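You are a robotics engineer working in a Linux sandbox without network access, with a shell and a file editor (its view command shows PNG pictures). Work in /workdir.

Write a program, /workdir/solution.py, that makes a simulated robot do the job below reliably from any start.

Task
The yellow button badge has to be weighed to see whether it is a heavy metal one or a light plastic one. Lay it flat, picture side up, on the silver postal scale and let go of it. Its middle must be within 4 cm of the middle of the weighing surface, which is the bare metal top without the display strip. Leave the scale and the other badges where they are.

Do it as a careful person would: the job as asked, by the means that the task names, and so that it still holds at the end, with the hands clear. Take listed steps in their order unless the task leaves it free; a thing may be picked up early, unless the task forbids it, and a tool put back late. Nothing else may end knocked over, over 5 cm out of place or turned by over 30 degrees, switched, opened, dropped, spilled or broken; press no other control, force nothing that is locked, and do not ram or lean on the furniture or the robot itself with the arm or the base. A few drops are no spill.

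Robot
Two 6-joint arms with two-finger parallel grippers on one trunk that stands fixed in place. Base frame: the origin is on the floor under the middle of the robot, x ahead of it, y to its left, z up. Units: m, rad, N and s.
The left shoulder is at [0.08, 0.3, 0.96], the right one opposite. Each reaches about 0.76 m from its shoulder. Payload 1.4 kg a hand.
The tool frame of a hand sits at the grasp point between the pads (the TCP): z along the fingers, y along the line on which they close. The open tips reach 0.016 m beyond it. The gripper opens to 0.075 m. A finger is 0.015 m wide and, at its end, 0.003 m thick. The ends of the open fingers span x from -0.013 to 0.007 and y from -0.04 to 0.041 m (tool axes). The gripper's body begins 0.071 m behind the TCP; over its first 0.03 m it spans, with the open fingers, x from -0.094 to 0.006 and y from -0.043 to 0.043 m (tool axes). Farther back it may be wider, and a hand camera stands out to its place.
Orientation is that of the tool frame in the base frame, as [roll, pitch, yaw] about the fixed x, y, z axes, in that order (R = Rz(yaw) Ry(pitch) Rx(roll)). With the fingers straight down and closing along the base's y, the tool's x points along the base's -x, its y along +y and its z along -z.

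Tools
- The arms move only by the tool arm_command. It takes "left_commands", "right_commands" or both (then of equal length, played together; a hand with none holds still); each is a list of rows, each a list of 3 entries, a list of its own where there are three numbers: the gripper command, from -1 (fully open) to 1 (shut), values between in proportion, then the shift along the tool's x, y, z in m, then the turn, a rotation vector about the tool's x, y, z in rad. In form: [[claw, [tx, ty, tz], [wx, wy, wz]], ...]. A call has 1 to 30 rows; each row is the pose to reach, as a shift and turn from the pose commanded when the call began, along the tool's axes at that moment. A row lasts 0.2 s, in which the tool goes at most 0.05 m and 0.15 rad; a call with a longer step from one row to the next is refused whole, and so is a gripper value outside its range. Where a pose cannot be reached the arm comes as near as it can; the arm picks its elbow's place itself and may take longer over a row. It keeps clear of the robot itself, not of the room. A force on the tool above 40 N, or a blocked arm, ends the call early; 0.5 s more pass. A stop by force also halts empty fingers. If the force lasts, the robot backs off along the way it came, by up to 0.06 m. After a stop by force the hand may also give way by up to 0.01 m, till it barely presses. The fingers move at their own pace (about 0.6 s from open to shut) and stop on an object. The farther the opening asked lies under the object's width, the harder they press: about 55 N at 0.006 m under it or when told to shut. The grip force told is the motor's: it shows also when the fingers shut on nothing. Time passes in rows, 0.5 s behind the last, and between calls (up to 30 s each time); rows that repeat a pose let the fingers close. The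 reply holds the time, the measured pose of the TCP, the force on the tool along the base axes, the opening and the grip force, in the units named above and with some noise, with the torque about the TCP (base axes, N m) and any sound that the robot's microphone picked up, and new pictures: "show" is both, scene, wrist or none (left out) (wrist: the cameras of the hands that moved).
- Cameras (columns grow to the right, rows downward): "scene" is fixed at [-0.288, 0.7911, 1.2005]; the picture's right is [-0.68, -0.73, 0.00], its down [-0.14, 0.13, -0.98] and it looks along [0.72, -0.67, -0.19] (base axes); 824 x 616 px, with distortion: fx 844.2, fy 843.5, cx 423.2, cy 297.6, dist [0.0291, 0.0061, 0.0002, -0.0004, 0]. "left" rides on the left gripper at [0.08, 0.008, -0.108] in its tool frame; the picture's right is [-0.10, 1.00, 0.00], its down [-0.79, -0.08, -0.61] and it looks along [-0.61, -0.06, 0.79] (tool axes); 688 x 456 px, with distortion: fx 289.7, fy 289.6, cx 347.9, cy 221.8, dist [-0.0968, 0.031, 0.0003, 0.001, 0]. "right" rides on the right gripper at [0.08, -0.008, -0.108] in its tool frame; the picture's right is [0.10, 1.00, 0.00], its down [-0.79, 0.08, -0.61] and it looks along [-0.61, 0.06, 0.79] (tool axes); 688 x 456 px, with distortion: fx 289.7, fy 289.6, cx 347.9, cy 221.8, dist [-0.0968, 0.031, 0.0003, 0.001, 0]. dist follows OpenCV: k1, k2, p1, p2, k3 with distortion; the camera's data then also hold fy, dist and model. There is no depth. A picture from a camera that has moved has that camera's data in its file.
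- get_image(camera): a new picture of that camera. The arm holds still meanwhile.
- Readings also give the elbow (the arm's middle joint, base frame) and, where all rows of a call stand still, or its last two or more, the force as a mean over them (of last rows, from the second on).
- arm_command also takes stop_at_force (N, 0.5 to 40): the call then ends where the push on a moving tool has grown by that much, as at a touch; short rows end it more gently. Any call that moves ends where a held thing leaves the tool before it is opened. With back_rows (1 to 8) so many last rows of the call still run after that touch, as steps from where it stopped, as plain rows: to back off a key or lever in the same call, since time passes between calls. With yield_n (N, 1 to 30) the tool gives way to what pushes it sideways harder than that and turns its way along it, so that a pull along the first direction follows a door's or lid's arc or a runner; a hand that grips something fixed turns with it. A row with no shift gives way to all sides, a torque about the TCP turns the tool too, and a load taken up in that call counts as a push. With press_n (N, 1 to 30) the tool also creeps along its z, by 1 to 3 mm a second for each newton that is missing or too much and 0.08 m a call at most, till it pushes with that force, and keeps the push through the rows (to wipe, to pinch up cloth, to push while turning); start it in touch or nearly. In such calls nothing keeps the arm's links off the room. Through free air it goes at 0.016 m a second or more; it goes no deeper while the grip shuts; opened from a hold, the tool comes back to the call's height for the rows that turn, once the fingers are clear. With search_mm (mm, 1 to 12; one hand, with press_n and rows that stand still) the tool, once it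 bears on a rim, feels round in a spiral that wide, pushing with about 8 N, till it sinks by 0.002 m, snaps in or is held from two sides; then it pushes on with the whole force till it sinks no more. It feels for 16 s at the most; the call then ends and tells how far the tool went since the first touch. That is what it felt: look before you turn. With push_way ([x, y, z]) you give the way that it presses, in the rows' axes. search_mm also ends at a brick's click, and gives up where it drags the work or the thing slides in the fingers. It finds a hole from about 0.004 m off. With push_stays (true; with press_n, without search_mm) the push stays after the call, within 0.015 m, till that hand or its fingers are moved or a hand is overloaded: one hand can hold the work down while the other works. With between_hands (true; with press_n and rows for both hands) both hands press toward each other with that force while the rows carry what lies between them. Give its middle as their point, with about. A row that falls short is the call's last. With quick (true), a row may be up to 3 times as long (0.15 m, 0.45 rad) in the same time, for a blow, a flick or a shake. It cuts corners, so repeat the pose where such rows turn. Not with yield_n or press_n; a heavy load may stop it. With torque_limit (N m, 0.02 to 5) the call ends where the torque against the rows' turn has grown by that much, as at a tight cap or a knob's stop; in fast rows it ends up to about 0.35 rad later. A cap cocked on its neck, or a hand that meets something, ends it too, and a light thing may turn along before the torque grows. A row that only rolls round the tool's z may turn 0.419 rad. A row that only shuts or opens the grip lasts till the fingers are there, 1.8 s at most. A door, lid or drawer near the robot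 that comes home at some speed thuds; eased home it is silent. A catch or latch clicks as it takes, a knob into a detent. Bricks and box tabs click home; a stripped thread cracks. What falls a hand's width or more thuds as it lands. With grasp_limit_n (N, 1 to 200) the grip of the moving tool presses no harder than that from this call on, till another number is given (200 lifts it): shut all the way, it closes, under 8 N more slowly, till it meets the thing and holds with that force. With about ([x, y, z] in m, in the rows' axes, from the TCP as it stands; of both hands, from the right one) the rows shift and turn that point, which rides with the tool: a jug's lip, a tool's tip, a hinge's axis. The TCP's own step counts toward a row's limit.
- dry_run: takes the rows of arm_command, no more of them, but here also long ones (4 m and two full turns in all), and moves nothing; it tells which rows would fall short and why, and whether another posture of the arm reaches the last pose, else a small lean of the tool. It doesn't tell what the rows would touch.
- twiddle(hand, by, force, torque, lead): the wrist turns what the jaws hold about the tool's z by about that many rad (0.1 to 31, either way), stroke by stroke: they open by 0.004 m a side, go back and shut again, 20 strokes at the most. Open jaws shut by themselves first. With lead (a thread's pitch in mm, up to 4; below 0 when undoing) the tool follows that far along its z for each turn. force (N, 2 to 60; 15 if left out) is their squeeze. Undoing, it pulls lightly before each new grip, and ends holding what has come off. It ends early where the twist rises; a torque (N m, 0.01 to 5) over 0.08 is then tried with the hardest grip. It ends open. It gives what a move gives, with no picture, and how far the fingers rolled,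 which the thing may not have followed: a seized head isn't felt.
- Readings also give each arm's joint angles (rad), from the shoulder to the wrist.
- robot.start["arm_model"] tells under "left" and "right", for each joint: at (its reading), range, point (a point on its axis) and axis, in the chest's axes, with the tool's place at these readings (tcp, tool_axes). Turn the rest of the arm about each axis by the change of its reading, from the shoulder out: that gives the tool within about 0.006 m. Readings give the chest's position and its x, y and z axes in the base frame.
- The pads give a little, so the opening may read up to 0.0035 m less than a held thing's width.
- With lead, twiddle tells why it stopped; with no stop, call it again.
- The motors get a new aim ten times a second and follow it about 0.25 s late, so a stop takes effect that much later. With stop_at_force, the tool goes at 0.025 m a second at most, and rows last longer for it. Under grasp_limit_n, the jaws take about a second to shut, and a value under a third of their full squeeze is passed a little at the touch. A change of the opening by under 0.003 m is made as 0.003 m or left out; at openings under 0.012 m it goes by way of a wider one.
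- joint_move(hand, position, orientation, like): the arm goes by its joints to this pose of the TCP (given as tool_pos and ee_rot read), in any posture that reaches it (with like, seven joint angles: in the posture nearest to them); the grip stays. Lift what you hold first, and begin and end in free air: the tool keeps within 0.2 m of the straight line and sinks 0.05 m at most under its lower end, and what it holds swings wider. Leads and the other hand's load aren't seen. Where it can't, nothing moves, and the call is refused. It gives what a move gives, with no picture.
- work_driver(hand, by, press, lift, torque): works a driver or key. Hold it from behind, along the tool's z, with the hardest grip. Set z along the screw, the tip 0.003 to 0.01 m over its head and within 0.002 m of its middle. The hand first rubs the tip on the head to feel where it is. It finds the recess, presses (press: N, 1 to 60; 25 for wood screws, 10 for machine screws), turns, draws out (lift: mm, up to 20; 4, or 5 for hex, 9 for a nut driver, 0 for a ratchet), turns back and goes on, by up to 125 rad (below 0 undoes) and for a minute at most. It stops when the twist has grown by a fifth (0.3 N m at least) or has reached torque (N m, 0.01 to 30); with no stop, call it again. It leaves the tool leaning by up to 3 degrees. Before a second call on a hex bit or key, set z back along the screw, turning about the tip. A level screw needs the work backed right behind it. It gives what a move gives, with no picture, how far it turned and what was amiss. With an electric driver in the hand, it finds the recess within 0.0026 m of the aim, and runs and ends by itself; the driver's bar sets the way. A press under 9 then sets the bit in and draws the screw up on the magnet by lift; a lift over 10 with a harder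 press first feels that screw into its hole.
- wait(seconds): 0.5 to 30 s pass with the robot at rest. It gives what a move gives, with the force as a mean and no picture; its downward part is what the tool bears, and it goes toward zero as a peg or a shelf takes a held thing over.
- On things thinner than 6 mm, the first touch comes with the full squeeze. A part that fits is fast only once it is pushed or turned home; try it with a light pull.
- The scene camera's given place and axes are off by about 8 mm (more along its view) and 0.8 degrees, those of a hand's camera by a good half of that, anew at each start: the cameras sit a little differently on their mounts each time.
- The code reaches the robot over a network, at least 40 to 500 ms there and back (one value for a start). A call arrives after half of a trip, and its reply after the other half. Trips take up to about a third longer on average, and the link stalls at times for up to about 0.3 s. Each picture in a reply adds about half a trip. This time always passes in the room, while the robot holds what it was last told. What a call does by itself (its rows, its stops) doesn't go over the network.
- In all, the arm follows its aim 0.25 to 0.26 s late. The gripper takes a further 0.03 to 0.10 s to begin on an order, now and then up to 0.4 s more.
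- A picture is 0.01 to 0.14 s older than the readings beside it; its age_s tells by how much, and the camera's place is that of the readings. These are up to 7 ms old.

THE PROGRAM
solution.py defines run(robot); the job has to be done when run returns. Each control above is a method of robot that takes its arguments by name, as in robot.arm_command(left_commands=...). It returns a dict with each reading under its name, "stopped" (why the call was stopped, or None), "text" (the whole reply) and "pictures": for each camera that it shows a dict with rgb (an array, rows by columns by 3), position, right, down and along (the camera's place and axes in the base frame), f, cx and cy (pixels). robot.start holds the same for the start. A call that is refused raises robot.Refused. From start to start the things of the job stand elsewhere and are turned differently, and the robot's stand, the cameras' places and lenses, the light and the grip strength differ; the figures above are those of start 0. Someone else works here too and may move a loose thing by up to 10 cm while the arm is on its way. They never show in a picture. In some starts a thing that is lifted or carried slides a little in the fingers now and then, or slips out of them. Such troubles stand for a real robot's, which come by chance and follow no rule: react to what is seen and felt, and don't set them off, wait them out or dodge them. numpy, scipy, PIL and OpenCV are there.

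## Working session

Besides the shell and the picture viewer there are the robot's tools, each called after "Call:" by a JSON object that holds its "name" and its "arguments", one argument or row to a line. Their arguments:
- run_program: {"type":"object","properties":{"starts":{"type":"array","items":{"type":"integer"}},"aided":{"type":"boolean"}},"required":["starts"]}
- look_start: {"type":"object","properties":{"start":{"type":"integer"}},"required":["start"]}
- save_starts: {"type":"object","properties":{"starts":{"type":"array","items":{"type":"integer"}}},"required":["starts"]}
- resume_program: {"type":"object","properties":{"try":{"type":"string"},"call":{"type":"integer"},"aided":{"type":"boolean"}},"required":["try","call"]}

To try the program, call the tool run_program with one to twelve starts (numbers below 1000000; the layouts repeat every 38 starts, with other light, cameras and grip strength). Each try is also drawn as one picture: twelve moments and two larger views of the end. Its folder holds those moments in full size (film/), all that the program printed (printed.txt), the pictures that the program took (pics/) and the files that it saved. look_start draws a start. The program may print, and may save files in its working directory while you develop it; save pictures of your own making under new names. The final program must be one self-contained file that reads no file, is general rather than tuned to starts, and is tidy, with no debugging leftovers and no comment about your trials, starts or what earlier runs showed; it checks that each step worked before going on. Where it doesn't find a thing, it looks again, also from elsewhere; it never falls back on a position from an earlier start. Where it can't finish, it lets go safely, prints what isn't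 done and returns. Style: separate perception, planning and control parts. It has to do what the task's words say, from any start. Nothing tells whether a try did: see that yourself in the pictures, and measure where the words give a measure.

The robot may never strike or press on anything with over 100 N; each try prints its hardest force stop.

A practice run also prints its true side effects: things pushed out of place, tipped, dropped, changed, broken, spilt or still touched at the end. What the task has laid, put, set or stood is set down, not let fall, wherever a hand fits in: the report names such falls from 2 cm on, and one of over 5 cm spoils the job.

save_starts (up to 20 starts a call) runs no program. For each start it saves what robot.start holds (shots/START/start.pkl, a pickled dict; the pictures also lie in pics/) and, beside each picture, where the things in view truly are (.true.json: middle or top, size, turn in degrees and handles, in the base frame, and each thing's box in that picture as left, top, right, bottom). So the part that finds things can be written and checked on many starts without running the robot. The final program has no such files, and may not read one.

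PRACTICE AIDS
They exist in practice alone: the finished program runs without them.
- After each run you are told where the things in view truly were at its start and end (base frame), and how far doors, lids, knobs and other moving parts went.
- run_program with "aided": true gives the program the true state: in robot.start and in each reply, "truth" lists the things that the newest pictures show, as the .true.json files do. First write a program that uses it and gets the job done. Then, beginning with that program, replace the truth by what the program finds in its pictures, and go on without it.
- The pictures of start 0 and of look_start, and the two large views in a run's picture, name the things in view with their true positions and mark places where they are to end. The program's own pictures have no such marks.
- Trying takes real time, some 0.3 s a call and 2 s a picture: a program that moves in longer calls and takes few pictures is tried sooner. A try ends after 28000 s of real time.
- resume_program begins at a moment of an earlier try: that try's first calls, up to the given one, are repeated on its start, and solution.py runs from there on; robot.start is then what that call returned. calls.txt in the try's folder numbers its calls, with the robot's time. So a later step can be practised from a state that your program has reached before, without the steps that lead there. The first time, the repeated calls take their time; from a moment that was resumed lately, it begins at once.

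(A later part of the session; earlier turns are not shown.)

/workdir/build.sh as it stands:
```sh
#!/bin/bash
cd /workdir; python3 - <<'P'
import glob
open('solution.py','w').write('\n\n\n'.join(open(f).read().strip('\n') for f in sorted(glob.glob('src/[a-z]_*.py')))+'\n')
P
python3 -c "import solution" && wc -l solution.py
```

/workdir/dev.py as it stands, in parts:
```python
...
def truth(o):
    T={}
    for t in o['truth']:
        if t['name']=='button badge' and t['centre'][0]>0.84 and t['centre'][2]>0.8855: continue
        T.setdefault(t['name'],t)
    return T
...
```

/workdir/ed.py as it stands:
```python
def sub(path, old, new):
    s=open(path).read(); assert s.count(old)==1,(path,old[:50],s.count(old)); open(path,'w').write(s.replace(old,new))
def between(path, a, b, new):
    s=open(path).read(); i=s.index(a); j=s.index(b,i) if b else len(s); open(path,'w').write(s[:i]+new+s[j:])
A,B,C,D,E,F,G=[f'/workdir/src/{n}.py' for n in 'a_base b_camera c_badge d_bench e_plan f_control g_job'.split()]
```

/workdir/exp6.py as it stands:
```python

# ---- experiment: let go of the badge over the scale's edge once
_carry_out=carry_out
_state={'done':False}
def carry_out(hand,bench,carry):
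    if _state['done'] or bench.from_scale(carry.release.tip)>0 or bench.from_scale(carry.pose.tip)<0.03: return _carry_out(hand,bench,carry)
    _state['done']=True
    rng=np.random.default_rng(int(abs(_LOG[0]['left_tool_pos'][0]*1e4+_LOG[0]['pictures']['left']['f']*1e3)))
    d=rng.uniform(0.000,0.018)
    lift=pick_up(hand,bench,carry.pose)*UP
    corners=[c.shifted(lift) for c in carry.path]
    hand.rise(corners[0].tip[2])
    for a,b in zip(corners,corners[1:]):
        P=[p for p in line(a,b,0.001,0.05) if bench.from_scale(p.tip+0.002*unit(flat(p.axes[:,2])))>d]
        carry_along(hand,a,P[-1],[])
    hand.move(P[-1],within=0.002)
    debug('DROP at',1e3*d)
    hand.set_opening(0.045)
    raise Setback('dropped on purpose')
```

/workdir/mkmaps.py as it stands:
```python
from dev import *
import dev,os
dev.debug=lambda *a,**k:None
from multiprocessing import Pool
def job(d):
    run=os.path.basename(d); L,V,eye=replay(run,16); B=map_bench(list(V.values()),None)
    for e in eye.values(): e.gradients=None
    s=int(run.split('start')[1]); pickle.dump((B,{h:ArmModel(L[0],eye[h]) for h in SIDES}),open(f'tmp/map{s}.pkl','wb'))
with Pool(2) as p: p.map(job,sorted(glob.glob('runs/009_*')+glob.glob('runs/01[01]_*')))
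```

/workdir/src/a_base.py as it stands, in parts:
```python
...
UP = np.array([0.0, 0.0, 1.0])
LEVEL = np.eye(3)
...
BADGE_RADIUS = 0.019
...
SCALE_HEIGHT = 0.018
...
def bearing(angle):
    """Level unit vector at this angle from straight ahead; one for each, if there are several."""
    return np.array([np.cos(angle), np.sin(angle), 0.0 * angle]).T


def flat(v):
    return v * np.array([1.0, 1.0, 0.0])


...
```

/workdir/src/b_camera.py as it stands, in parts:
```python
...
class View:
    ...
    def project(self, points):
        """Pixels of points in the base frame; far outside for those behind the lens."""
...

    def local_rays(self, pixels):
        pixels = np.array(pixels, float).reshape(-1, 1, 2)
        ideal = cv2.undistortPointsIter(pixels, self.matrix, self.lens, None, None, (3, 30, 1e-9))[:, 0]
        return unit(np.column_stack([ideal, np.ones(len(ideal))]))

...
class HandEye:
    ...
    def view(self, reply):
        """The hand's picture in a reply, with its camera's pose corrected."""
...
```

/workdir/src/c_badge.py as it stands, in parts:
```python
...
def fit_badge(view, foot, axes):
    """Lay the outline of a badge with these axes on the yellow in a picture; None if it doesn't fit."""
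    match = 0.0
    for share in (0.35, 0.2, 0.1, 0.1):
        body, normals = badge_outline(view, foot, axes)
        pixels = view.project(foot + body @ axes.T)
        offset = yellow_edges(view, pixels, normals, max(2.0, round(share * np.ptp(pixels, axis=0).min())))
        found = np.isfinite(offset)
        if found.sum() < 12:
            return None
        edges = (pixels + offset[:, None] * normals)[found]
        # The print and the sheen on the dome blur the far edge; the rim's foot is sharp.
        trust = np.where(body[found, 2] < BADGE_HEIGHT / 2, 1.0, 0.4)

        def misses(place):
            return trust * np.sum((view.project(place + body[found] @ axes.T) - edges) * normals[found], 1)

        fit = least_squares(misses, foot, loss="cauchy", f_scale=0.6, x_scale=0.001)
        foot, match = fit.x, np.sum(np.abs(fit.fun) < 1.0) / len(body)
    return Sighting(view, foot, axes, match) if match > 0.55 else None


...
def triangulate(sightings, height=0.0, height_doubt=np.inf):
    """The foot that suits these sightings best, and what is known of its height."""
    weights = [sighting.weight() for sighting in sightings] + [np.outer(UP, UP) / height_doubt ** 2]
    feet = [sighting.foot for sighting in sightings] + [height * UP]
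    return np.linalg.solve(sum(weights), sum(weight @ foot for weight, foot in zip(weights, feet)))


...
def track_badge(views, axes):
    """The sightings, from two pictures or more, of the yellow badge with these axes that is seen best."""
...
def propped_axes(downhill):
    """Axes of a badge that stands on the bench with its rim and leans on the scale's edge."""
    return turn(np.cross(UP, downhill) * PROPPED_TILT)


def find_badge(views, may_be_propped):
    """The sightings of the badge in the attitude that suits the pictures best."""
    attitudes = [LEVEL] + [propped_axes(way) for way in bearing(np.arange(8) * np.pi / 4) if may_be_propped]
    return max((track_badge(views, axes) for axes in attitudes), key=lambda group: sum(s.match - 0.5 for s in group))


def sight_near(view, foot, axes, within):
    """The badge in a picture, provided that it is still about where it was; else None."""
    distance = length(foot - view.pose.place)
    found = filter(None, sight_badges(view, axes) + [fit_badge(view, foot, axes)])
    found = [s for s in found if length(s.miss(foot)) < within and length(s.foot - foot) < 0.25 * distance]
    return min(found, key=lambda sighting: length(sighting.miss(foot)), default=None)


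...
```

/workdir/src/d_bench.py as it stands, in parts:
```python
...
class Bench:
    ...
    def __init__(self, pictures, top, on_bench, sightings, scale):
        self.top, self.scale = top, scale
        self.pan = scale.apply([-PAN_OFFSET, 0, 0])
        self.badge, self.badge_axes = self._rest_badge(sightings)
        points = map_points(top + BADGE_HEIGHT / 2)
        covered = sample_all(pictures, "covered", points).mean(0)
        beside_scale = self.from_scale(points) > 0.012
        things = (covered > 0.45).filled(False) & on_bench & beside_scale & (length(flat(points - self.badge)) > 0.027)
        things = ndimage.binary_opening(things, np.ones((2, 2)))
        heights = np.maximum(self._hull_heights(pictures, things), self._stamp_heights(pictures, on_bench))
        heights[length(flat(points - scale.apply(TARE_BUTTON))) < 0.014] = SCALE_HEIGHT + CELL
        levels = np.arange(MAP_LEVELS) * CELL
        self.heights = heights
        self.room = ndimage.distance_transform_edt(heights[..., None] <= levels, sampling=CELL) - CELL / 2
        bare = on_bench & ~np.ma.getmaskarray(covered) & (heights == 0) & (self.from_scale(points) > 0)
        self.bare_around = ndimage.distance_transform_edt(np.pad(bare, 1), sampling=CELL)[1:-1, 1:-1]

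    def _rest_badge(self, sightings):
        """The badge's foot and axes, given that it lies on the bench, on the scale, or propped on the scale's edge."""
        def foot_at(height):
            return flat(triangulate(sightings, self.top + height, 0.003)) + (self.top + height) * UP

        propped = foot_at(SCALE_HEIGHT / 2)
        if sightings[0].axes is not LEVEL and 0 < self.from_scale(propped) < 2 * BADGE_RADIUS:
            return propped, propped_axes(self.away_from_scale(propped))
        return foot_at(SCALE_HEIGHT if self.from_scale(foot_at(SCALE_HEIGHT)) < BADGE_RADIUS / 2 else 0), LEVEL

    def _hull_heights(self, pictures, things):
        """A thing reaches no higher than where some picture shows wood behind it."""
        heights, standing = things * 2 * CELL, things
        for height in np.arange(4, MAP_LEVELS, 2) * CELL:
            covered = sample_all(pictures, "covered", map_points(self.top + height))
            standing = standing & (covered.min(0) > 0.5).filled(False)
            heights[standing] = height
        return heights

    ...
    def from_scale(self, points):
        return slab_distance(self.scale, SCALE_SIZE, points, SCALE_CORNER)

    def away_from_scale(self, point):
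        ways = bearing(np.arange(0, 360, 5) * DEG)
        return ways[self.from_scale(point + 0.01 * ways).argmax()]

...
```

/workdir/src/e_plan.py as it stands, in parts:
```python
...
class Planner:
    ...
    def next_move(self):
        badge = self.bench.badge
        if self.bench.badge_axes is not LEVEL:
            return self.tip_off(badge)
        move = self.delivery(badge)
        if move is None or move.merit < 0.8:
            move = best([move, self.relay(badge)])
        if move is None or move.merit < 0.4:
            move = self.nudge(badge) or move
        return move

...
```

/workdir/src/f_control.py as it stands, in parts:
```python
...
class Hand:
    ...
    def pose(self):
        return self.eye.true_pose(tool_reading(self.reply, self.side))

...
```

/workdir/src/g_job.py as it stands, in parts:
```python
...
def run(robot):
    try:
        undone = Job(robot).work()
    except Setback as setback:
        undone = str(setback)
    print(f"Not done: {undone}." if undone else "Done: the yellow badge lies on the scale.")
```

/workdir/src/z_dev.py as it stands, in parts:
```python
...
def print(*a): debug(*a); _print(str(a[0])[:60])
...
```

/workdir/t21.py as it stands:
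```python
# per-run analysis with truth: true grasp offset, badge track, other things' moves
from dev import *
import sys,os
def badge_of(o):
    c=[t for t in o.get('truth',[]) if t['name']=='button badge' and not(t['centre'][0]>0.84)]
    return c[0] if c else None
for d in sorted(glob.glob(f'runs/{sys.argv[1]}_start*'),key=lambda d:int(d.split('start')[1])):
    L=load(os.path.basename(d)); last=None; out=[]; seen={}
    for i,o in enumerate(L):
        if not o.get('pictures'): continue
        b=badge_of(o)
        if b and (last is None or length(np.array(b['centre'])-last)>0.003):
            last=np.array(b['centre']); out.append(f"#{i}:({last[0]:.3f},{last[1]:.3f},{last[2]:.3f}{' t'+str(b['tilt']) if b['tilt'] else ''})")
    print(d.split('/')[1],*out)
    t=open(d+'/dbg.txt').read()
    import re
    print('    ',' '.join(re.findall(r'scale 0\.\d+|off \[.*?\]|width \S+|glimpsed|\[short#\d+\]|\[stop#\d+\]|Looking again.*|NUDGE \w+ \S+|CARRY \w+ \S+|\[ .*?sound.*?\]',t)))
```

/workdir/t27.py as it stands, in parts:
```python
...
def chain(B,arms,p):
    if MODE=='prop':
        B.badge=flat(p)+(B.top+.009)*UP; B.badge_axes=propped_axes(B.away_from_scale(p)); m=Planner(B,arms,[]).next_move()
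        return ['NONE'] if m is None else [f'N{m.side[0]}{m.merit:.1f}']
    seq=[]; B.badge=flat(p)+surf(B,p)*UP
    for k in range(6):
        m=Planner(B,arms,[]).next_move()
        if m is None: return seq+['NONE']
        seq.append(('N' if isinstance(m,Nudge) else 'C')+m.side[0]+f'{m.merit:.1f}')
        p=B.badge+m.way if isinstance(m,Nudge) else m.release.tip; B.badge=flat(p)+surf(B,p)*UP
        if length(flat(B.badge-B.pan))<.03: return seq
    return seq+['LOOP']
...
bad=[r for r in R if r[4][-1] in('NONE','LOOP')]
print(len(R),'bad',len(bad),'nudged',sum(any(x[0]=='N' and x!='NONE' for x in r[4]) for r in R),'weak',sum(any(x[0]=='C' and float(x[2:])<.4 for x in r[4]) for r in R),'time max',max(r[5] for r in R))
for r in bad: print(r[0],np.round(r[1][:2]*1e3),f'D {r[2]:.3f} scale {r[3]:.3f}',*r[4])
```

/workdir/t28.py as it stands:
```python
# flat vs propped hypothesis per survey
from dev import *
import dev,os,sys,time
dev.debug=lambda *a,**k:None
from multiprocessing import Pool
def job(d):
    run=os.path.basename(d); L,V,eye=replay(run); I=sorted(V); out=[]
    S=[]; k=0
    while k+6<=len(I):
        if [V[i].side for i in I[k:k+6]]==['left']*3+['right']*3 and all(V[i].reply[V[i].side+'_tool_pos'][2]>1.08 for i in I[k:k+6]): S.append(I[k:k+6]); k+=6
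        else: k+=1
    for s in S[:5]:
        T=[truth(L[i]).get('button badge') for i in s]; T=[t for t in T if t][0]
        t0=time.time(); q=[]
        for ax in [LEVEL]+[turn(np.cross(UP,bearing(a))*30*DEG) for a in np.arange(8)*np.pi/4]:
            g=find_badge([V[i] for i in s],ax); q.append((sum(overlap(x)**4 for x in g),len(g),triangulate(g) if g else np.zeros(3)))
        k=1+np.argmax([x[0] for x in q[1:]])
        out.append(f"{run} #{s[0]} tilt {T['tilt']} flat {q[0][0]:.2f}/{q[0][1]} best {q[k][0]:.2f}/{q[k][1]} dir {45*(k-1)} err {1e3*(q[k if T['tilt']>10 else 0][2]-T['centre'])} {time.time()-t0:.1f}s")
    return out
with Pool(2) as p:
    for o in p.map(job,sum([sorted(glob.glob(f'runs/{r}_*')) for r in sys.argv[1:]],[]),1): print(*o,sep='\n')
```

```bash
cd /workdir && python - <<'E'
from ed import *
sub(D,'''        self.badge, self.badge_axes = self._rest_badge(sightings)
''','''        self.badge, self.propped = self._rest_badge(sightings)
        self.badge_axes = propped_axes(self.away_from_scale(self.badge)) if self.propped else LEVEL
''')
between(D,'    def _rest_badge','    def _hull_heights','''    def _rest_badge(self, sightings):
        """The badge's foot on the bench, the scale or the scale's edge, and whether it is propped there."""
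        def foot_at(height):
            return flat(triangulate(sightings, self.top + height, 0.003)) + (self.top + height) * UP

        on_bench, on_edge, on_scale = (foot_at(share * SCALE_HEIGHT) for share in (0, 0.5, 1))
        if not np.allclose(sightings[0].axes, LEVEL) and 0 < self.from_scale(on_edge) < 2 * BADGE_RADIUS:
            return on_edge, True
        return on_scale if self.from_scale(on_scale) < BADGE_RADIUS / 2 else on_bench, False

''')
sub(E,'if self.bench.badge_axes is not LEVEL:','if self.bench.propped:')
s=open('/workdir/t27.py').read().replace('B.badge_axes=propped_axes(B.away_from_scale(p))','B.propped=True').replace('for r in bad:','for r in bad[:24]:'); open('/workdir/t27.py','w').write(s)
E
python mkmaps.py && python t27.py prop 4 && python t27.py drop 6 && python t27.py move 10
```

```text
108 bad 0 nudged 108 weak 0 time max 0.3110365867614746
162 bad 2 nudged 5 weak 0 time max 14.800044536590576
6 [710. -43.] D 0.699 scale -0.024 NONE
23 [666. 157.] D 0.622 scale 0.024 NONE
270 bad 19 nudged 22 weak 0 time max 39.70470595359802
0 [788. 249.] D 0.730 scale 0.191 NONE
0 [772. 259.] D 0.713 scale 0.196 NONE
0 [788. 241.] D 0.731 scale 0.184 NONE
0 [788. 261.] D 0.729 scale 0.203 NONE
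0 [727. 321.] D 0.667 scale 0.248 NONE
0 [731. 278.] D 0.671 scale 0.207 NONE
3 [721. 102.] D 0.690 scale 0.195 NONE
4 [762.  39.] D 0.748 scale 0.107 NONE
4 [774.   8.] D 0.772 scale 0.077 NONE
4 [759.  13.] D 0.756 scale 0.080 NONE
23 [805. 198.] D 0.753 scale 0.112 NONE
23 [800. 199.] D 0.747 scale 0.108 Nl-0.1 NONE
23 [775. 158.] D 0.729 scale 0.063 NONE
27 [806. 121.] D 0.768 scale 0.108 NONE
27 [797. 207.] D 0.743 scale 0.172 NONE
27 [757. 254.] D 0.698 scale 0.202 NONE
27 [829. 193.] D 0.776 scale 0.177 NONE
27 [709. 271.] D 0.650 scale 0.214 NONE
27 [818. 186.] D 0.767 scale 0.165 NONE
```

```bash
cd /workdir && python - <<'E'
from ed import *
sub('exp6.py',"    d=rng.uniform(0.000,0.018)\n","    d=rng.uniform(0.000,0.018)\n    if bench.pan[0]>0.575: d=d*1.2-0.014\n")
E
./build.sh; cat exp6.py >> solution.py; python -c "import ast;ast.parse(open('solution.py').read())"
```

```text
1348 solution.py
```

Call:
{"name": "run_program", "arguments": {
  "starts": [1,5,11,13,16,8,20,22,24,23],
  "aided": true
}}

```text
start 1: the program ran to its end; ended at 233 s after 136 calls; force stops 0; side effects: none; picture: runs/015_start1/film.png
truly, at the start (base frame, m): button badge middle [0.497, 0.185, 0.883], turned -44.0 degrees; postal scale pan top [0.552, -0.119, 0.898], turned 90.0 degrees; rubber stamp middle [0.62, 0.201, 0.919], turned -90.0 degrees; postal scale middle [0.57, -0.119, 0.889], turned 90.0 degrees; postal scale tare button middle [0.656, -0.064, 0.899], slid to -0.0 (shut 0.0, open 0.002); band shirt middle [0.771, -0.475, 0.885], its own corners [[0.653, -0.335, 0.882], [0.882, -0.334, 0.882], [0.723, -0.421, 0.883], [0.818, -0.421, 0.885]], 33% lying open
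truly, at the end (base frame, m): button badge middle [0.546, -0.112, 0.901], turned -36.0 degrees; postal scale pan top [0.552, -0.119, 0.898], turned 90.0 degrees; badge blank middle [0.55, 0.32, 0.883], turned 100.0 degrees; badge blank middle [0.55, 0.375, 0.883], turned 50.0 degrees; badge blank middle [0.55, 0.43, 0.883], turned 0.0 degrees; rubber stamp middle [0.62, 0.201, 0.919], turned -90.0 degrees; postal scale middle [0.57, -0.119, 0.889], turned 90.0 degrees; postal scale tare button middle [0.656, -0.064, 0.899], slid to -0.0 (shut 0.0, open 0.002)
truly, parts that move: postal scale tare button slides from 0 (shut) to 2 (open) mm: -0 at the start, -0 to -0 on the way, -0 at the end; badge press lever turns from -62 (shut) to 0 (open) degrees: -62 at the start, -62 to -62 on the way, -62 at the end
Looking again: dropped on purpose
Done: the yellow badge lies on the scale.

start 5: the program ran to its end; ended at 286 s after 177 calls; force stops 0; side effects: none; picture: runs/015_start5/film.png
truly, at the start (base frame, m): button badge middle [0.511, 0.281, 0.883], turned -117.0 degrees; postal scale pan top [0.552, 0.034, 0.898], turned 90.0 degrees; badge blank middle [0.55, 0.48, 0.883], turned 0.0 degrees; badge blank middle [0.55, 0.425, 0.883], turned 50.0 degrees; badge blank middle [0.55, 0.37, 0.883], turned 100.0 degrees; postal scale middle [0.57, 0.034, 0.889], turned 90.0 degrees; band shirt middle [0.771, -0.425, 0.885], its own corners [[0.653, -0.285, 0.882], [0.882, -0.284, 0.882], [0.723, -0.371, 0.883], [0.818, -0.371, 0.885]], 33% lying open; open disc mailer middle [0.59, -0.67, 0.888], turned -90.0 degrees; rubber stamp middle [0.62, 0.354, 0.919], turned -90.0 degrees
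truly, at the end (base frame, m): button badge middle [0.559, 0.037, 0.901], turned -75.0 degrees; postal scale pan top [0.552, 0.034, 0.898], turned 90.0 degrees; badge blank middle [0.55, 0.37, 0.883], turned 100.0 degrees; badge blank middle [0.55, 0.425, 0.883], turned 50.0 degrees; rubber stamp middle [0.62, 0.354, 0.919], turned -90.0 degrees; badge blank middle [0.55, 0.48, 0.883], turned 0.0 degrees; postal scale middle [0.57, 0.034, 0.889], turned 90.0 degrees; postal scale tare button middle [0.656, 0.089, 0.899], slid to -0.0 (shut 0.0, open 0.002)
truly, parts that move: postal scale tare button slides from 0 (shut) to 2 (open) mm: -0 at the start, -0 to -0 on the way, -0 at the end; badge press lever turns from -62 (shut) to 0 (open) degrees: -62 at the start, -62 to -62 on the way, -62 at the end
Looking again: dropped on purpose
Done: the yellow badge lies on the scale.

start 11: the program ran to its end; ended at 704 s after 367 calls; force stops 0; side effects: none; picture: runs/015_start11/film.png
truly, at the start (base frame, m): button badge middle [0.524, 0.077, 0.883], turned 171.0 degrees; postal scale pan top [0.51, -0.15, 0.898], turned 90.0 degrees; badge blank middle [0.55, 0.32, 0.883], turned 100.0 degrees; badge blank middle [0.55, 0.375, 0.883], turned 50.0 degrees; badge blank middle [0.55, 0.43, 0.883], turned 0.0 degrees; postal scale middle [0.528, -0.15, 0.889], turned 90.0 degrees; rubber stamp middle [0.578, 0.17, 0.919], turned -90.0 degrees; postal scale tare button middle [0.614, -0.095, 0.899], slid to -0.0 (shut 0.0, open 0.002); band shirt middle [0.771, -0.475, 0.885], its own corners [[0.653, -0.335, 0.882], [0.882, -0.334, 0.882], [0.723, -0.421, 0.883], [0.818, -0.421, 0.885]], 33% lying open
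truly, at the end (base frame, m): button badge middle [0.513, -0.155, 0.901], turned -150.0 degrees; postal scale pan top [0.51, -0.15, 0.898], turned 90.0 degrees; badge blank middle [0.55, 0.32, 0.883], turned 100.0 degrees; badge blank middle [0.55, 0.375, 0.883], turned 50.0 degrees; postal scale middle [0.528, -0.15, 0.889], turned 90.0 degrees; rubber stamp middle [0.578, 0.17, 0.919], turned -90.0 degrees; badge blank middle [0.55, 0.43, 0.883], turned 0.0 degrees; postal scale tare button middle [0.614, -0.095, 0.899], slid to -0.0 (shut 0.0, open 0.002)
truly, parts that move: postal scale tare button slides from 0 (shut) to 2 (open) mm: -0 at the start, -0 to -0 on the way, -0 at the end; badge press lever turns from -62 (shut) to 0 (open) degrees: -62 at the start, -62 to -62 on the way, -62 at the end; open disc mailer flap turns from 0 (shut) to 115 (open) degrees: 105 at the start, 105 to 105 on the way, 105 at the end
Looking again: dropped on purpose
Looking again: the badge is not where it was
Looking again: the badge is not where it was
Looking again: the badge is not where it was
Looking again: the badge is not where it was
Looking again: the badge is not where it was
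Looking again: the badge is not where it was
Done: the yellow badge lies on the scale.

start 13: the program ran to its end; ended at 246 s after 159 calls; force stops 0; side effects: none; picture: runs/015_start13/film.png
truly, at the start (base frame, m): button badge middle [0.596, 0.216, 0.883], turned -7.0 degrees; postal scale pan top [0.552, 0.023, 0.898], turned 90.0 degrees; badge blank middle [0.55, 0.37, 0.883], turned 100.0 degrees; badge blank middle [0.55, 0.425, 0.883], turned 50.0 degrees; rubber stamp middle [0.62, 0.343, 0.919], turned -90.0 degrees; badge blank middle [0.55, 0.48, 0.883], turned 0.0 degrees; postal scale middle [0.57, 0.023, 0.889], turned 90.0 degrees; postal scale tare button middle [0.656, 0.078, 0.899], slid to -0.0 (shut 0.0, open 0.002); band shirt middle [0.771, -0.425, 0.885], its own corners [[0.653, -0.285, 0.882], [0.882, -0.284, 0.882], [0.723, -0.371, 0.883], [0.818, -0.371, 0.885]], 33% lying open; open disc mailer middle [0.59, -0.67, 0.888], turned -90.0 degrees
truly, at the end (base frame, m): button badge middle [0.553, 0.017, 0.901], turned 36.0 degrees; postal scale pan top [0.552, 0.023, 0.898], turned 90.0 degrees; badge blank middle [0.55, 0.37, 0.883], turned 100.0 degrees; badge blank middle [0.55, 0.425, 0.883], turned 50.0 degrees; rubber stamp middle [0.62, 0.343, 0.919], turned -90.0 degrees; badge blank middle [0.55, 0.48, 0.883], turned 0.0 degrees; postal scale middle [0.57, 0.023, 0.889], turned 90.0 degrees; postal scale tare button middle [0.656, 0.078, 0.899], slid to -0.0 (shut 0.0, open 0.002)
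truly, parts that move: postal scale tare button slides from 0 (shut) to 2 (open) mm: -0 at the start, -0 to -0 on the way, -0 at the end
Looking again: dropped on purpose
Done: the yellow badge lies on the scale.

start 16: the program ran to its end; ended at 531 s after 295 calls; force stops 0; side effects: none; picture: runs/015_start16/film.png
truly, at the start (base frame, m): button badge middle [0.616, 0.087, 0.883], turned 113.0 degrees; postal scale pan top [0.552, -0.129, 0.898], turned 90.0 degrees; badge blank middle [0.55, 0.37, 0.883], turned 100.0 degrees; badge blank middle [0.55, 0.425, 0.883], turned 50.0 degrees; badge blank middle [0.55, 0.48, 0.883], turned 0.0 degrees; postal scale middle [0.57, -0.129, 0.889], turned 90.0 degrees; rubber stamp middle [0.62, 0.191, 0.919], turned -90.0 degrees; postal scale tare button middle [0.656, -0.074, 0.899], slid to -0.0 (shut 0.0, open 0.002); band shirt middle [0.771, -0.425, 0.885], its own corners [[0.653, -0.285, 0.882], [0.882, -0.284, 0.882], [0.723, -0.371, 0.883], [0.818, -0.371, 0.885]], 33% lying open; open disc mailer middle [0.59, -0.67, 0.888], turned -90.0 degrees
truly, at the end (base frame, m): button badge middle [0.549, -0.136, 0.901], turned 147.0 degrees; postal scale pan top [0.552, -0.129, 0.898], turned 90.0 degrees; badge blank middle [0.55, 0.37, 0.883], turned 100.0 degrees; badge blank middle [0.55, 0.425, 0.883], turned 50.0 degrees; badge blank middle [0.55, 0.48, 0.883], turned 0.0 degrees; rubber stamp middle [0.62, 0.191, 0.919], turned -90.0 degrees; postal scale middle [0.57, -0.129, 0.889], turned 90.0 degrees; postal scale tare button middle [0.656, -0.074, 0.899], slid to -0.0 (shut 0.0, open 0.002)
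truly, parts that move: postal scale tare button slides from 0 (shut) to 2 (open) mm: -0 at the start, -0 to -0 on the way, -0 at the end; badge press lever turns from -62 (shut) to 0 (open) degrees: -62 at the start, -62 to -62 on the way, -62 at the end; open disc mailer flap turns from 0 (shut) to 115 (open) degrees: 105 at the start, 105 to 105 on the way, 105 at the end
Looking again: dropped on purpose
Looking again: the badge is not where it was
Looking again: the badge is not where it was
Looking again: the badge is not where it was
Done: the yellow badge lies on the scale.

start 8: the program ran to its end; ended at 1039 s after 506 calls; force stops 0; side effects: badge tipped; badge doesn't lie flat; picture: runs/015_start8/film.png
truly, at the start (base frame, m): button badge middle [0.582, 0.076, 0.883], turned -39.0 degrees; postal scale pan top [0.626, -0.05, 0.898], turned 90.0 degrees; badge blank middle [0.55, 0.42, 0.883], turned 100.0 degrees; badge blank middle [0.55, 0.475, 0.883], turned 50.0 degrees; badge blank middle [0.55, 0.53, 0.883], turned 0.0 degrees; rubber stamp middle [0.694, 0.27, 0.919], turned -90.0 degrees; postal scale middle [0.644, -0.05, 0.889], turned 90.0 degrees; open disc mailer middle [0.59, -0.62, 0.888], turned -90.0 degrees; band shirt middle [0.771, -0.375, 0.885], its own corners [[0.653, -0.235, 0.882], [0.882, -0.234, 0.882], [0.723, -0.321, 0.883], [0.818, -0.321, 0.885]], 33% lying open; postal scale tare button middle [0.73, 0.005, 0.899], slid to -0.0 (shut 0.0, open 0.002); open disc mailer flap middle [0.692, -0.62, 0.978], turned to 105.0 degrees (shut 0.0, open 115.0)
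truly, at the end (base frame, m): button badge middle [0.601, 0.047, 0.898], turned 0.0 degrees; postal scale pan top [0.626, -0.05, 0.898], turned 90.0 degrees; badge blank middle [0.55, 0.42, 0.883], turned 100.0 degrees; badge blank middle [0.55, 0.475, 0.883], turned 50.0 degrees; rubber stamp middle [0.694, 0.27, 0.919], turned -90.0 degrees; badge blank middle [0.55, 0.53, 0.883], turned 0.0 degrees; postal scale middle [0.644, -0.05, 0.889], turned 90.0 degrees; band shirt middle [0.771, -0.375, 0.885], its own corners [[0.653, -0.235, 0.882], [0.882, -0.234, 0.882], [0.723, -0.321, 0.883], [0.818, -0.321, 0.885]], 33% lying open; open disc mailer middle [0.59, -0.62, 0.888], turned -90.0 degrees; postal scale tare button middle [0.73, 0.005, 0.899], slid to -0.0 (shut 0.0, open 0.002)
truly, parts that move: postal scale tare button slides from 0 (shut) to 2 (open) mm: -0 at the start, -0 to -0 on the way, -0 at the end; open disc mailer flap turns from 0 (shut) to 115 (open) degrees: 105 at the start, 105 to 105 on the way, 105 at the end; badge press lever turns from -62 (shut) to 0 (open) degrees: -62 at the start, -62 to -62 on the way, -62 at the end
Looking again: dropped on purpose
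Looking again: the badge is not where it was
Looking again: the badge is not where it was
Looking again: the badge is not where it was
Looking again: the badge is not where it was
Looking again: the badge is not where it was
Looking again: the badge is not where it was
Looking again: the badge is not where it was
Looking again: the badge is not where it was
Looking again: the badge is not where it was
Looking again: the badge is not where it was
Looking again: the badge is not where it was
Not done: the yellow badge could not be brought onto the pan

start 20: the program ran to its end; ended at 280 s after 165 calls; force stops 0; side effects: none; picture: runs/015_start20/film.png
truly, at the start (base frame, m): button badge middle [0.588, 0.128, 0.883], turned -87.0 degrees; postal scale pan top [0.658, -0.1, 0.898], turned 90.0 degrees; badge blank middle [0.6, 0.48, 0.883], turned 0.0 degrees; rubber stamp middle [0.726, 0.22, 0.919], turned -90.0 degrees; postal scale middle [0.676, -0.1, 0.889], turned 90.0 degrees; open disc mailer middle [0.64, -0.67, 0.888], turned -90.0 degrees; band shirt middle [0.821, -0.425, 0.885], its own corners [[0.703, -0.285, 0.882], [0.932, -0.284, 0.882], [0.773, -0.371, 0.883], [0.868, -0.371, 0.885]], 33% lying open; postal scale tare button middle [0.762, -0.045, 0.899], slid to -0.0 (shut 0.0, open 0.002)
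truly, at the end (base frame, m): button badge middle [0.656, -0.101, 0.901], turned -122.0 degrees; postal scale pan top [0.658, -0.1, 0.898], turned 90.0 degrees; badge blank middle [0.6, 0.37, 0.883], turned 100.0 degrees; badge blank middle [0.6, 0.425, 0.883], turned 50.0 degrees; badge blank middle [0.6, 0.48, 0.883], turned 0.0 degrees; rubber stamp middle [0.726, 0.22, 0.919], turned -90.0 degrees; postal scale middle [0.676, -0.1, 0.889], turned 90.0 degrees
truly, parts that move: postal scale tare button slides from 0 (shut) to 2 (open) mm: -0 at the start, -0 to -0 on the way, -0 at the end
Looking again: dropped on purpose
Done: the yellow badge lies on the scale.

start 22: the program ran to its end; ended at 311 s after 170 calls; force stops 0; side effects: none; picture: runs/015_start22/film.png
truly, at the start (base frame, m): button badge middle [0.602, 0.153, 0.883], turned -172.0 degrees; postal scale pan top [0.638, -0.1, 0.898], turned 90.0 degrees; badge blank middle [0.6, 0.37, 0.883], turned 100.0 degrees; badge blank middle [0.6, 0.425, 0.883], turned 50.0 degrees; badge blank middle [0.6, 0.48, 0.883], turned 0.0 degrees; rubber stamp middle [0.706, 0.22, 0.919], turned -90.0 degrees; postal scale middle [0.656, -0.1, 0.889], turned 90.0 degrees; postal scale tare button middle [0.742, -0.045, 0.899], slid to -0.0 (shut 0.0, open 0.002); band shirt middle [0.821, -0.425, 0.885], its own corners [[0.703, -0.285, 0.882], [0.932, -0.284, 0.882], [0.773, -0.371, 0.883], [0.868, -0.371, 0.885]], 33% lying open; open disc mailer middle [0.64, -0.67, 0.888], turned -90.0 degrees
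truly, at the end (base frame, m): button badge middle [0.641, -0.105, 0.901], turned -175.0 degrees; postal scale pan top [0.638, -0.1, 0.898], turned 90.0 degrees; badge blank middle [0.6, 0.37, 0.883], turned 100.0 degrees; badge blank middle [0.6, 0.425, 0.883], turned 50.0 degrees; badge blank middle [0.6, 0.48, 0.883], turned 0.0 degrees; rubber stamp middle [0.706, 0.22, 0.919], turned -90.0 degrees; postal scale middle [0.656, -0.1, 0.889], turned 90.0 degrees
truly, parts that move: postal scale tare button slides from 0 (shut) to 2 (open) mm: -0 at the start, -0 to -0 on the way, -0 at the end
Looking again: stopped in row 4 (left hand): the held thing 
Done: the yellow badge lies on the scale.

start 24: the program ran to its end; ended at 236 s after 127 calls; force stops 0; side effects: none; picture: runs/015_start24/film.png
truly, at the start (base frame, m): button badge middle [0.585, 0.196, 0.883], turned 172.0 degrees; postal scale pan top [0.602, -0.018, 0.898], turned 90.0 degrees; badge blank middle [0.6, 0.42, 0.883], turned 100.0 degrees; badge blank middle [0.6, 0.475, 0.883], turned 50.0 degrees; rubber stamp middle [0.67, 0.302, 0.919], turned -90.0 degrees; badge blank middle [0.6, 0.53, 0.883], turned 0.0 degrees; postal scale middle [0.62, -0.018, 0.889], turned 90.0 degrees; open disc mailer middle [0.64, -0.62, 0.888], turned -90.0 degrees; postal scale tare button middle [0.706, 0.037, 0.899], slid to -0.0 (shut 0.0, open 0.002); band shirt middle [0.821, -0.375, 0.885], its own corners [[0.703, -0.235, 0.882], [0.932, -0.234, 0.882], [0.773, -0.321, 0.883], [0.868, -0.321, 0.885]], 33% lying open
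truly, at the end (base frame, m): button badge middle [0.607, -0.024, 0.901], turned 161.0 degrees; postal scale pan top [0.602, -0.018, 0.898], turned 90.0 degrees; badge blank middle [0.6, 0.42, 0.883], turned 100.0 degrees; rubber stamp middle [0.67, 0.302, 0.919], turned -90.0 degrees; badge blank middle [0.6, 0.475, 0.883], turned 50.0 degrees; badge blank middle [0.6, 0.53, 0.883], turned 0.0 degrees; postal scale middle [0.62, -0.018, 0.889], turned 90.0 degrees
truly, parts that move: postal scale tare button slides from 0 (shut) to 2 (open) mm: -0 at the start, -0 to -0 on the way, -0 at the end
Looking again: dropped on purpose
Done: the yellow badge lies on the scale.

start 23: the program ran to its end; ended at 291 s after 146 calls; force stops 0; side effects: none; picture: runs/015_start23/film.png
truly, at the start (base frame, m): button badge middle [0.728, 0.223, 0.883], turned 174.0 degrees; postal scale pan top [0.602, 0.049, 0.898], turned 90.0 degrees; badge blank middle [0.6, 0.32, 0.883], turned 100.0 degrees; badge blank middle [0.6, 0.375, 0.883], turned 50.0 degrees; badge blank middle [0.6, 0.43, 0.883], turned 0.0 degrees; rubber stamp middle [0.67, 0.369, 0.919], turned -90.0 degrees; postal scale middle [0.62, 0.049, 0.889], turned 90.0 degrees; postal scale tare button middle [0.706, 0.104, 0.899], slid to -0.0 (shut 0.0, open 0.002)
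truly, at the end (base frame, m): button badge middle [0.6, 0.05, 0.901], turned 165.0 degrees; postal scale pan top [0.602, 0.049, 0.898], turned 90.0 degrees; badge blank middle [0.6, 0.32, 0.883], turned 100.0 degrees; badge blank middle [0.6, 0.375, 0.883], turned 50.0 degrees; badge blank middle [0.6, 0.43, 0.883], turned 0.0 degrees; rubber stamp middle [0.67, 0.369, 0.919], turned -90.0 degrees; postal scale middle [0.62, 0.049, 0.889], turned 90.0 degrees
truly, parts that move: postal scale tare button slides from 0 (shut) to 2 (open) mm: -0 at the start, -0 to -0 on the way, -0 at the end; badge press lever turns from -62 (shut) to 0 (open) degrees: -62 at the start, -62 to -62 on the way, -62 at the end
Looking again: dropped on purpose
Looking again: the badge is not where it was
Done: the yellow badge lies on the scale.
```

```bash
cd /workdir && ./build.sh; python t21.py 015 | sed 's/Looking again: the badge is not where it was/NOTTHERE/g; s/scale 0\.[0-9]* //g' | cut -c1-420
```

```text
1348 solution.py
015_start1 #0:(0.497,0.185,0.883) #53:(0.523,-0.011,0.883) #126:(0.546,-0.112,0.901)
     CARRY left 1.42 off [ 1.9 -0.8  0. ] width 36.90 Looking again: dropped on purpose CARRY left 0.93 off [ 5.4 -1.1  0. ] off [-0.6  0.4  0. ] width 36.80 scale 0.83
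015_start5 #0:(0.511,0.281,0.883) #51:(0.542,0.135,0.892 t30) #91:(0.542,0.140,0.883) #167:(0.559,0.037,0.901)
     CARRY left 1.79 off [-1.8  0.9  0. ] width 36.70 Looking again: dropped on purpose NUDGE left 1.14 CARRY left 1.00 [short#103] [short#107] off [5.1 0.2 0. ] off [-1.4 -0.4  0. ] width 35.70 scale 0.74
015_start8 #0:(0.582,0.076,0.883) #56:(0.601,0.047,0.898 t90)
     CARRY left 1.21 off [ 2.2 -1.1  0. ] width 35.70 Looking again: dropped on purpose NUDGE left 0.98 NOTTHERE NUDGE left 0.93 NOTTHERE NUDGE left 0.93 NOTTHERE NUDGE right 0.92 glimpsed NOTTHERE NUDGE left 0.89 NOTTHERE NUDGE left 0.88 NOTTHERE NUDGE left 0.88 NOTTHERE NUDGE left 0.88 NOTTHERE NUDGE left 0.88 NOTTHERE NUDGE right 0.87 NOTTHERE NUDGE left 0.84 NOTTHERE scale 0.76
015_start11 #0:(0.524,0.077,0.883) #57:(0.506,-0.047,0.892 t29) #97:(0.506,-0.046,0.883) #357:(0.513,-0.155,0.901)
     CARRY right 1.73 off [ 2.1 -0.4  0. ] width 36.20 Looking again: dropped on purpose NUDGE right 1.16 NUDGE right 1.11 NOTTHERE NUDGE right 1.11 NOTTHERE NUDGE left 1.07 NOTTHERE NUDGE right 1.06 NOTTHERE NUDGE right 1.06 NOTTHERE NUDGE right 1.01 NOTTHERE CARRY left 1.05 off [4.1 0.1 0. ] width 36.70 scale 0.86
015_start13 #0:(0.596,0.216,0.883) #54:(0.573,0.124,0.892 t30) #94:(0.572,0.131,0.883) #149:(0.553,0.017,0.901)
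     CARRY left 1.73 off [0.3 0.  0. ] width 37.00 Looking again: dropped on purpose NUDGE left 1.06 CARRY left 1.06 off [1.5 0.3 0. ] width 36.60 scale 0.83
015_start16 #0:(0.616,0.087,0.883) #49:(0.575,-0.027,0.892 t30) #86:(0.576,-0.022,0.883) #226:(0.519,-0.007,0.883) #285:(0.549,-0.136,0.901)
     CARRY left 1.38 off [-2.3  0.   0. ] width 35.70 Looking again: dropped on purpose NUDGE right 0.98 NUDGE right 0.93 NOTTHERE NUDGE right 0.93 glimpsed NUDGE left 0.92 NOTTHERE NUDGE right 0.92 NOTTHERE NUDGE left 1.11 CARRY left 1.25 off [ 0.8 -0.1  0. ] width 36.50 scale 0.74
015_start20 #0:(0.588,0.128,0.883) #58:(0.521,0.029,0.883) #103:(0.580,-0.034,0.901) #155:(0.656,-0.101,0.901)
     CARRY left 1.66 off [-0.1  1.1  0. ] width 36.50 CARRY right 1.60 off [ 1.  -0.5  0. ] width 35.70 Looking again: dropped on purpose CARRY right 1.55 off [-0.5  1.1  0. ] width 36.70 scale 0.76
015_start22 #0:(0.602,0.153,0.883) #49:(0.616,0.017,0.883) #105:(0.565,0.083,0.883) #160:(0.641,-0.105,0.901)
     CARRY left 0.92 off [-1.9  0.2  0. ] width 36.50 [stop#43] Looking again: stopped in row 4 (left hand): the held thing left the tool; the commanded pose is now the measured one CARRY left 1.07 off [ 1.  -1.9  0. ] width 35.70 CARRY right 1.59 off [0.5 0.5 0. ] width 35.70 scale 0.82
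015_start23 #0:(0.728,0.223,0.883) #49:(0.658,0.130,0.901) #66:(0.613,0.085,0.901) #136:(0.600,0.050,0.901)
     CARRY left 1.05 off [0.1 0.1 0. ] width 36.90 Looking again: dropped on purpose CARRY left 1.50 NOTTHERE CARRY left 1.68 off [0.9 0.1 0. ] width 36.50 scale 0.81
015_start24 #0:(0.585,0.196,0.883) #58:(0.597,0.067,0.901) #117:(0.607,-0.024,0.901)
     CARRY left 1.64 off [-3.8  0.8  0. ] width 36.40 Looking again: dropped on purpose CARRY right 1.43 off [2.5 0.2 0. ] width 35.70 scale 0.70
```

```bash
cd /workdir && python - <<'E'
from ed import *
between('t28.py','    for s in S[:5]:','with Pool','''    for s in S[1:7]:
        T=[truth(L[i]).get('button badge') for i in s]; T=[t for t in T if t][0]
        if T['centre'][2]>.9: continue
        q=[]
        for ax in [LEVEL]+[propped_axes(bearing(a)) for a in np.arange(8)*np.pi/4]:
            g=track_badge([V[i] for i in s],ax); q.append([(x.view.side[0],x.match) for x in g])
        k=1+np.argmax([sum(m-.5 for _,m in x) for x in q[1:]])
        f=lambda x:' '.join(f'{h}{100*m:.0f}' for h,m in x)
        out.append(f"{run[1:3]}_{run[9:]} #{s[0]} t{T['tilt']} F {f(q[0]):24s} P{45*(k-1)} {f(q[k])}")
    return out
''')
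E
python t28.py 015 014 | grep -v '^$'
```

```text
15_1 #53 t0 F l79 r84                  P90 l68 l69 r56
15_11 #57 t29 F                          P90 l81 l85 r88 r94 r92
15_11 #97 t0 F l68 l77                  P90 l60 l68 r80 r80
15_11 #113 t0 F l65 l69                  P90 l66 l58 r79
15_11 #129 t0 F l69 l71                  P90 l61 l73 r77 r80
15_11 #141 t0 F l88 l76 l76 r73          P90 l60 l58 l63 r79 r76
15_11 #157 t0 F l65 l71                  P90 l69 l66 r77 r82
15_13 #54 t30 F l62 l56                  P90 l81 l82 l81
15_13 #94 t0 F l77 l76 l73              P225 l73 l77
15_16 #49 t30 F                          P90 l89 l68 l84 r86 r89 r94
15_16 #86 t0 F l75 l58 l62              P45 l66 l74 l72 r70
15_16 #102 t0 F l73 l56 l62              P45 l64 l80 l70 r71
15_16 #141 t0 F l73 l61 l59              P45 l67 l73 l64 r73
15_16 #157 t0 F l72 l65 l61              P45 l67 l73 l56 r70
15_16 #173 t0 F l70 l65 l64 r79          P45 l67 l71 l58 r71
15_20 #58 t0 F l89 l100 l94 r90 r90     P180 l65 l60
15_22 #49 t0 F l89 l89 l88 r77 r81      P135 r76 r71 r80
15_22 #105 t0 F l91 l90 l94 r84 r88      P135 l61 r74
15_5 #51 t30 F                          P90 l85 l74 l82 r88
15_5 #91 t0 F l90 l82 l82              P180 r82 r73
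15_8 #56 t90 F                          P180 l66 r85
15_8 #72 t90 F                          P180 l68 r69
15_8 #84 t90 F l70 l56                  P180 l85 l58 r82
15_8 #100 t90 F                          P270 l70 l68
15_8 #112 t90 F                          P135 l65 r65 r79
15_8 #140 t90 F l69 l58                  P180 l68 l56 r61
14_1 #53 t29 F l61 l61                  P90 l82 l82 r89 r79 r91
14_1 #69 t29 F                          P90 l82 l82 r65 r85 r92
14_1 #81 t29 F                          P90 l69 l74 l68 r95 r88 r89
14_1 #97 t29 F                          P90 l81 l90 r61 r86 r92
14_1 #109 t29 F                          P90 l68 l76 l69 r89 r91 r92
14_1 #137 t29 F                          P90 l87 l85 r78 r88 r86
14_10 #53 t0 F l66 l73 l61              P135 l58 l65 l60
14_11 #51 t31 F                          P90 l85 l81 r85 r95 r92
14_11 #63 t31 F                          P90 l77 l82 l71 r89 r66 r91
14_12 #30 t0 F l84 l76 l84 r100         P90 l63 l85
14_13 #54 t30 F l61 l61                  P90 l85 l81 l82 r89
14_13 #70 t30 F l62 l56 l66              P90 l77 l76 l79 r85
14_13 #86 t30 F l66 l61 l66              P90 l85 l74 l84 r89
14_13 #102 t30 F l72 l60 l68              P90 l81 l79 l84 r89
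14_13 #118 t30 F                          P90 l85 l82 l81 r85
14_13 #130 t30 F l60 l56                  P90 l85 l69 l89 r86 r83
14_16 #51 t30 F                          P90 l87 l68 l84 r77 r89 r92
14_16 #63 t30 F                          P90 l85 l66 l82 r83 r73 r94
14_16 #91 t30 F l56 l61                  P90 l87 l71 l89 r73 r91 r94
14_16 #107 t30 F                          P90 l84 l71 l85 r79 r89 r91
14_16 #119 t30 F                          P90 l77 l68 l90 r79 r72 r92
14_16 #147 t30 F                          P90 l87 l71 l77 r80 r92 r94
14_5 #51 t31 F                          P135 l69 l68 l74 r84
14_5 #63 t31 F                          P90 l84 l61 l79 r88
14_7 #56 t0 F l81 l82 l82              P135 l58 l61/workdir/src/a_base.py:47: RuntimeWarning: invalid value encountered in divide
  return v / np.linalg.norm(v, axis=-1, keepdims=True)
```

```bash
cd /workdir && python - <<'E'
from ed import *
between(C,'def find_badge(','def sight_near(','''def find_badge(views, may_be_propped):
    """The sightings of the badge, which is taken to lie level unless a propped one fits clearly better."""
    def fit(sightings):
        return sum(sighting.match for sighting in sightings) / max(len(sightings), 1)

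    level = track_badge(views, LEVEL)
    if not may_be_propped or fit(level) > 0.8:
        return level
    tracks = [track_badge(views, propped_axes(way)) for way in bearing(np.arange(8) * np.pi / 4)]
    propped = max(tracks, key=lambda track: len(track) * (fit(track) - 0.5))
    return propped if fit(propped) > fit(level) + 0.12 else level


''')
between('t28.py','        q=[]','    return out','''        g=find_badge([V[i] for i in s],True); P=bool(g) and g[0].axes[2,2]<.99
        if P!=(T['tilt']>10) or not g: out.append(f"WRONG {run} #{s[0]} t{T['tilt']} n{len(g)}")
        else: out.append('ok')
''')
E
python -W error::RuntimeWarning t28.py 015 014 2>&1 | grep -v '^$' | sort | uniq -c | tail -30
```

```text
      1            ~~~~~~~~~~~~~~~~~~~~~~~~~~~~~~~~~~~~~~~~~~~~~~~~~~~~~~~^^
      1     body, normals = badge_outline(view, foot, axes)
      1     for o in p.map(job,sum([sorted(glob.glob(f'runs/{r}_*')) for r in sys.argv[1:]],[]),1): print(*o,sep='\n')
      1     g=find_badge([V[i] for i in s],True); P=bool(g) and g[0].axes[2,2]<.99
      1     normals = unit(np.roll(pixels[hull], -1, 0) - np.roll(pixels[hull], 1, 0))[:, ::-1] * [1, -1]
      1     raise self._value
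      1     result = (True, func(*args, **kwds))
      1     return list(map(*args))
      1     return self._map_async(func, iterable, mapstar, chunksize).get()
      1     return v / np.linalg.norm(v, axis=-1, keepdims=True)
      1     sightings = [sighting for view in views for sighting in sight_badges(view, axes)]
      1     sightings.append(fit_badge(view, middle - BADGE_HEIGHT / 2 * axes[:, 2], axes))
      1     tracks = [track_badge(views, propped_axes(way)) for way in bearing(np.arange(8) * np.pi / 4)]
      1   File "/workdir/src/a_base.py", line 47, in unit
      1   File "/workdir/src/c_badge.py", line 112, in track_badge
      1   File "/workdir/src/c_badge.py", line 135, in find_badge
      1   File "/workdir/src/c_badge.py", line 36, in badge_outline
      1   File "/workdir/src/c_badge.py", line 59, in fit_badge
      1   File "/workdir/src/c_badge.py", line 94, in sight_badges
      1   File "/workdir/t28.py", line 15, in job
      1   File "/workdir/t28.py", line 20, in <module>
      2 """
      2 RuntimeWarning: invalid value encountered in divide
      1 The above exception was the direct cause of the following exception:
      2 Traceback (most recent call last):
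      1 multiprocessing.pool.RemoteTraceback: 
```

```bash
cd /workdir && python - <<'E'
from ed import *
sub(B,'''    def local_rays(''','''    def shows(self, point):
        """Whether a point lies within the picture, at a working distance."""
        pixel, depth = self.project(point), (point - self.pose.place) @ self.pose.axes[:, 2]
        return 0.05 < depth < 2.0 and np.all((pixel >= 0) & (pixel < self.rgb.shape[1::-1]))

    def local_rays(''')
sub(C,'''    for share in (0.35, 0.2, 0.1, 0.1):
''','''    for share in (0.35, 0.2, 0.1, 0.1):
        if not view.shows(foot):
            return None
''')
E
python -W error::RuntimeWarning t28.py 015 014 013 2>&1 | grep -v '^$' | sort | uniq -c | tail -30
```

```text
      1 WRONG 015_start8 #140 t90 n2
      1 WRONG 015_start8 #84 t90 n2
     58 ok
```

```bash
cd /workdir && python - <<'E'
import glob,re,numpy as np
v=[]
for f in sorted(glob.glob('runs/01[0135]_*/dbg.txt')):
    for m in re.finditer(r'leg -?\d+ touch \[(.*?)\]',open(f).read()): a=[float(x) for x in m.group(1).split()]; v.append((a[-1],len(a)))
v=np.array(v); print('set-down',len(v),np.sort(v[:,0]).round(1),v[:,1].max())
v=[]
for f in sorted(glob.glob('runs/01[0135]_*/dbg.txt')):
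    for m in re.finditer(r'^touch \[(.*?)\]',open(f).read(),re.M): a=[float(x) for x in m.group(1).split()]; v.append((a[-1],len(a)))
v=np.array(v); print('land',len(v),np.sort(v[:,0]).round(1),v[:,1].max())
E
grep -n debug src/[a-g]*.py | cut -c1-150
```

```text
set-down 53 [-3.6 -3.  -2.1 -1.7 -1.6 -1.5 -1.4 -1.2 -1.2 -1.1 -1.  -1.  -0.9 -0.9
 -0.9 -0.8 -0.8 -0.5 -0.4 -0.3 -0.2 -0.1 -0.1  0.1  0.1  0.2  0.5  0.5
  0.6  0.6  0.7  0.7  0.9  1.   1.1  1.2  1.5  1.5  1.6  1.6  1.7  1.9
  1.9  2.5  2.6  2.7  2.8  2.9  3.5  3.8  5.6  5.8  6.5] 13.0
land 82 [-4.9 -4.7 -4.2 -4.  -3.9 -3.9 -3.9 -3.7 -3.2 -3.  -2.9 -2.9 -2.8 -2.6
 -2.6 -2.4 -2.4 -2.4 -2.3 -2.1 -2.  -2.  -2.  -2.  -1.9 -1.9 -1.9 -1.7
 -1.7 -1.6 -1.6 -1.5 -1.5 -1.4 -1.4 -1.4 -1.3 -1.2 -1.2 -1.2 -1.2 -1.2
 -1.1 -1.1 -1.1 -1.1 -0.9 -0.9 -0.9 -0.8 -0.8 -0.8 -0.7 -0.7 -0.7 -0.7
 -0.7 -0.6 -0.5 -0.5 -0.5 -0.4 -0.4 -0.3 -0.3 -0.2 -0.2  0.  -0.  -0.
  0.   0.3  0.6  0.7  0.7  0.8  1.   1.1  1.3  1.6  2.   2.3] 11.0
src/d_bench.py:76:        debug.scores = np.maximum(debug.scores, score) if len(fits) > 1 else score
src/d_bench.py:78:    debug("scale", score, debug.scores[length(points - points[cell]) > 0.12].max())
src/d_bench.py:141:        debug("cand", feet[cell][:2], outline[cell], max(labels), end="")
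src/f_control.py:86:        debug("touch", 1e3 * np.array(trace), 1e3 * (self.pose.tip - aim.tip)[:2], self.reply[self.side + "_force"])
src/f_control.py:117:            debug("sight", 1e3 * (self.foot - self.bench.badge), "miss", 1e3 * length(sighting.miss(self.foot)))
src/f_control.py:121:            debug("glimpsed")
src/f_control.py:153:        debug("off", 1e3 * off @ hand_axes(np.arctan2(*grasp.axes[1::-1, 2]), 0) * [-1, 1, 0])
src/f_control.py:161:    debug("width", hand.reply[hand.side + "_grip_width"] * 1e3)
src/f_control.py:176:        debug("leg", round(1e3 * (hand.pose.tip - pose.tip)[2]), end="")
src/f_control.py:219:        debug("p", 1e3 * (hand.pose.tip - pose.tip), end="")
src/g_job.py:58:            debug("\nbadge", 1e3 * bench.badge, "pan", 1e3 * bench.pan)
src/g_job.py:66:            debug(describe(move, arms))
```

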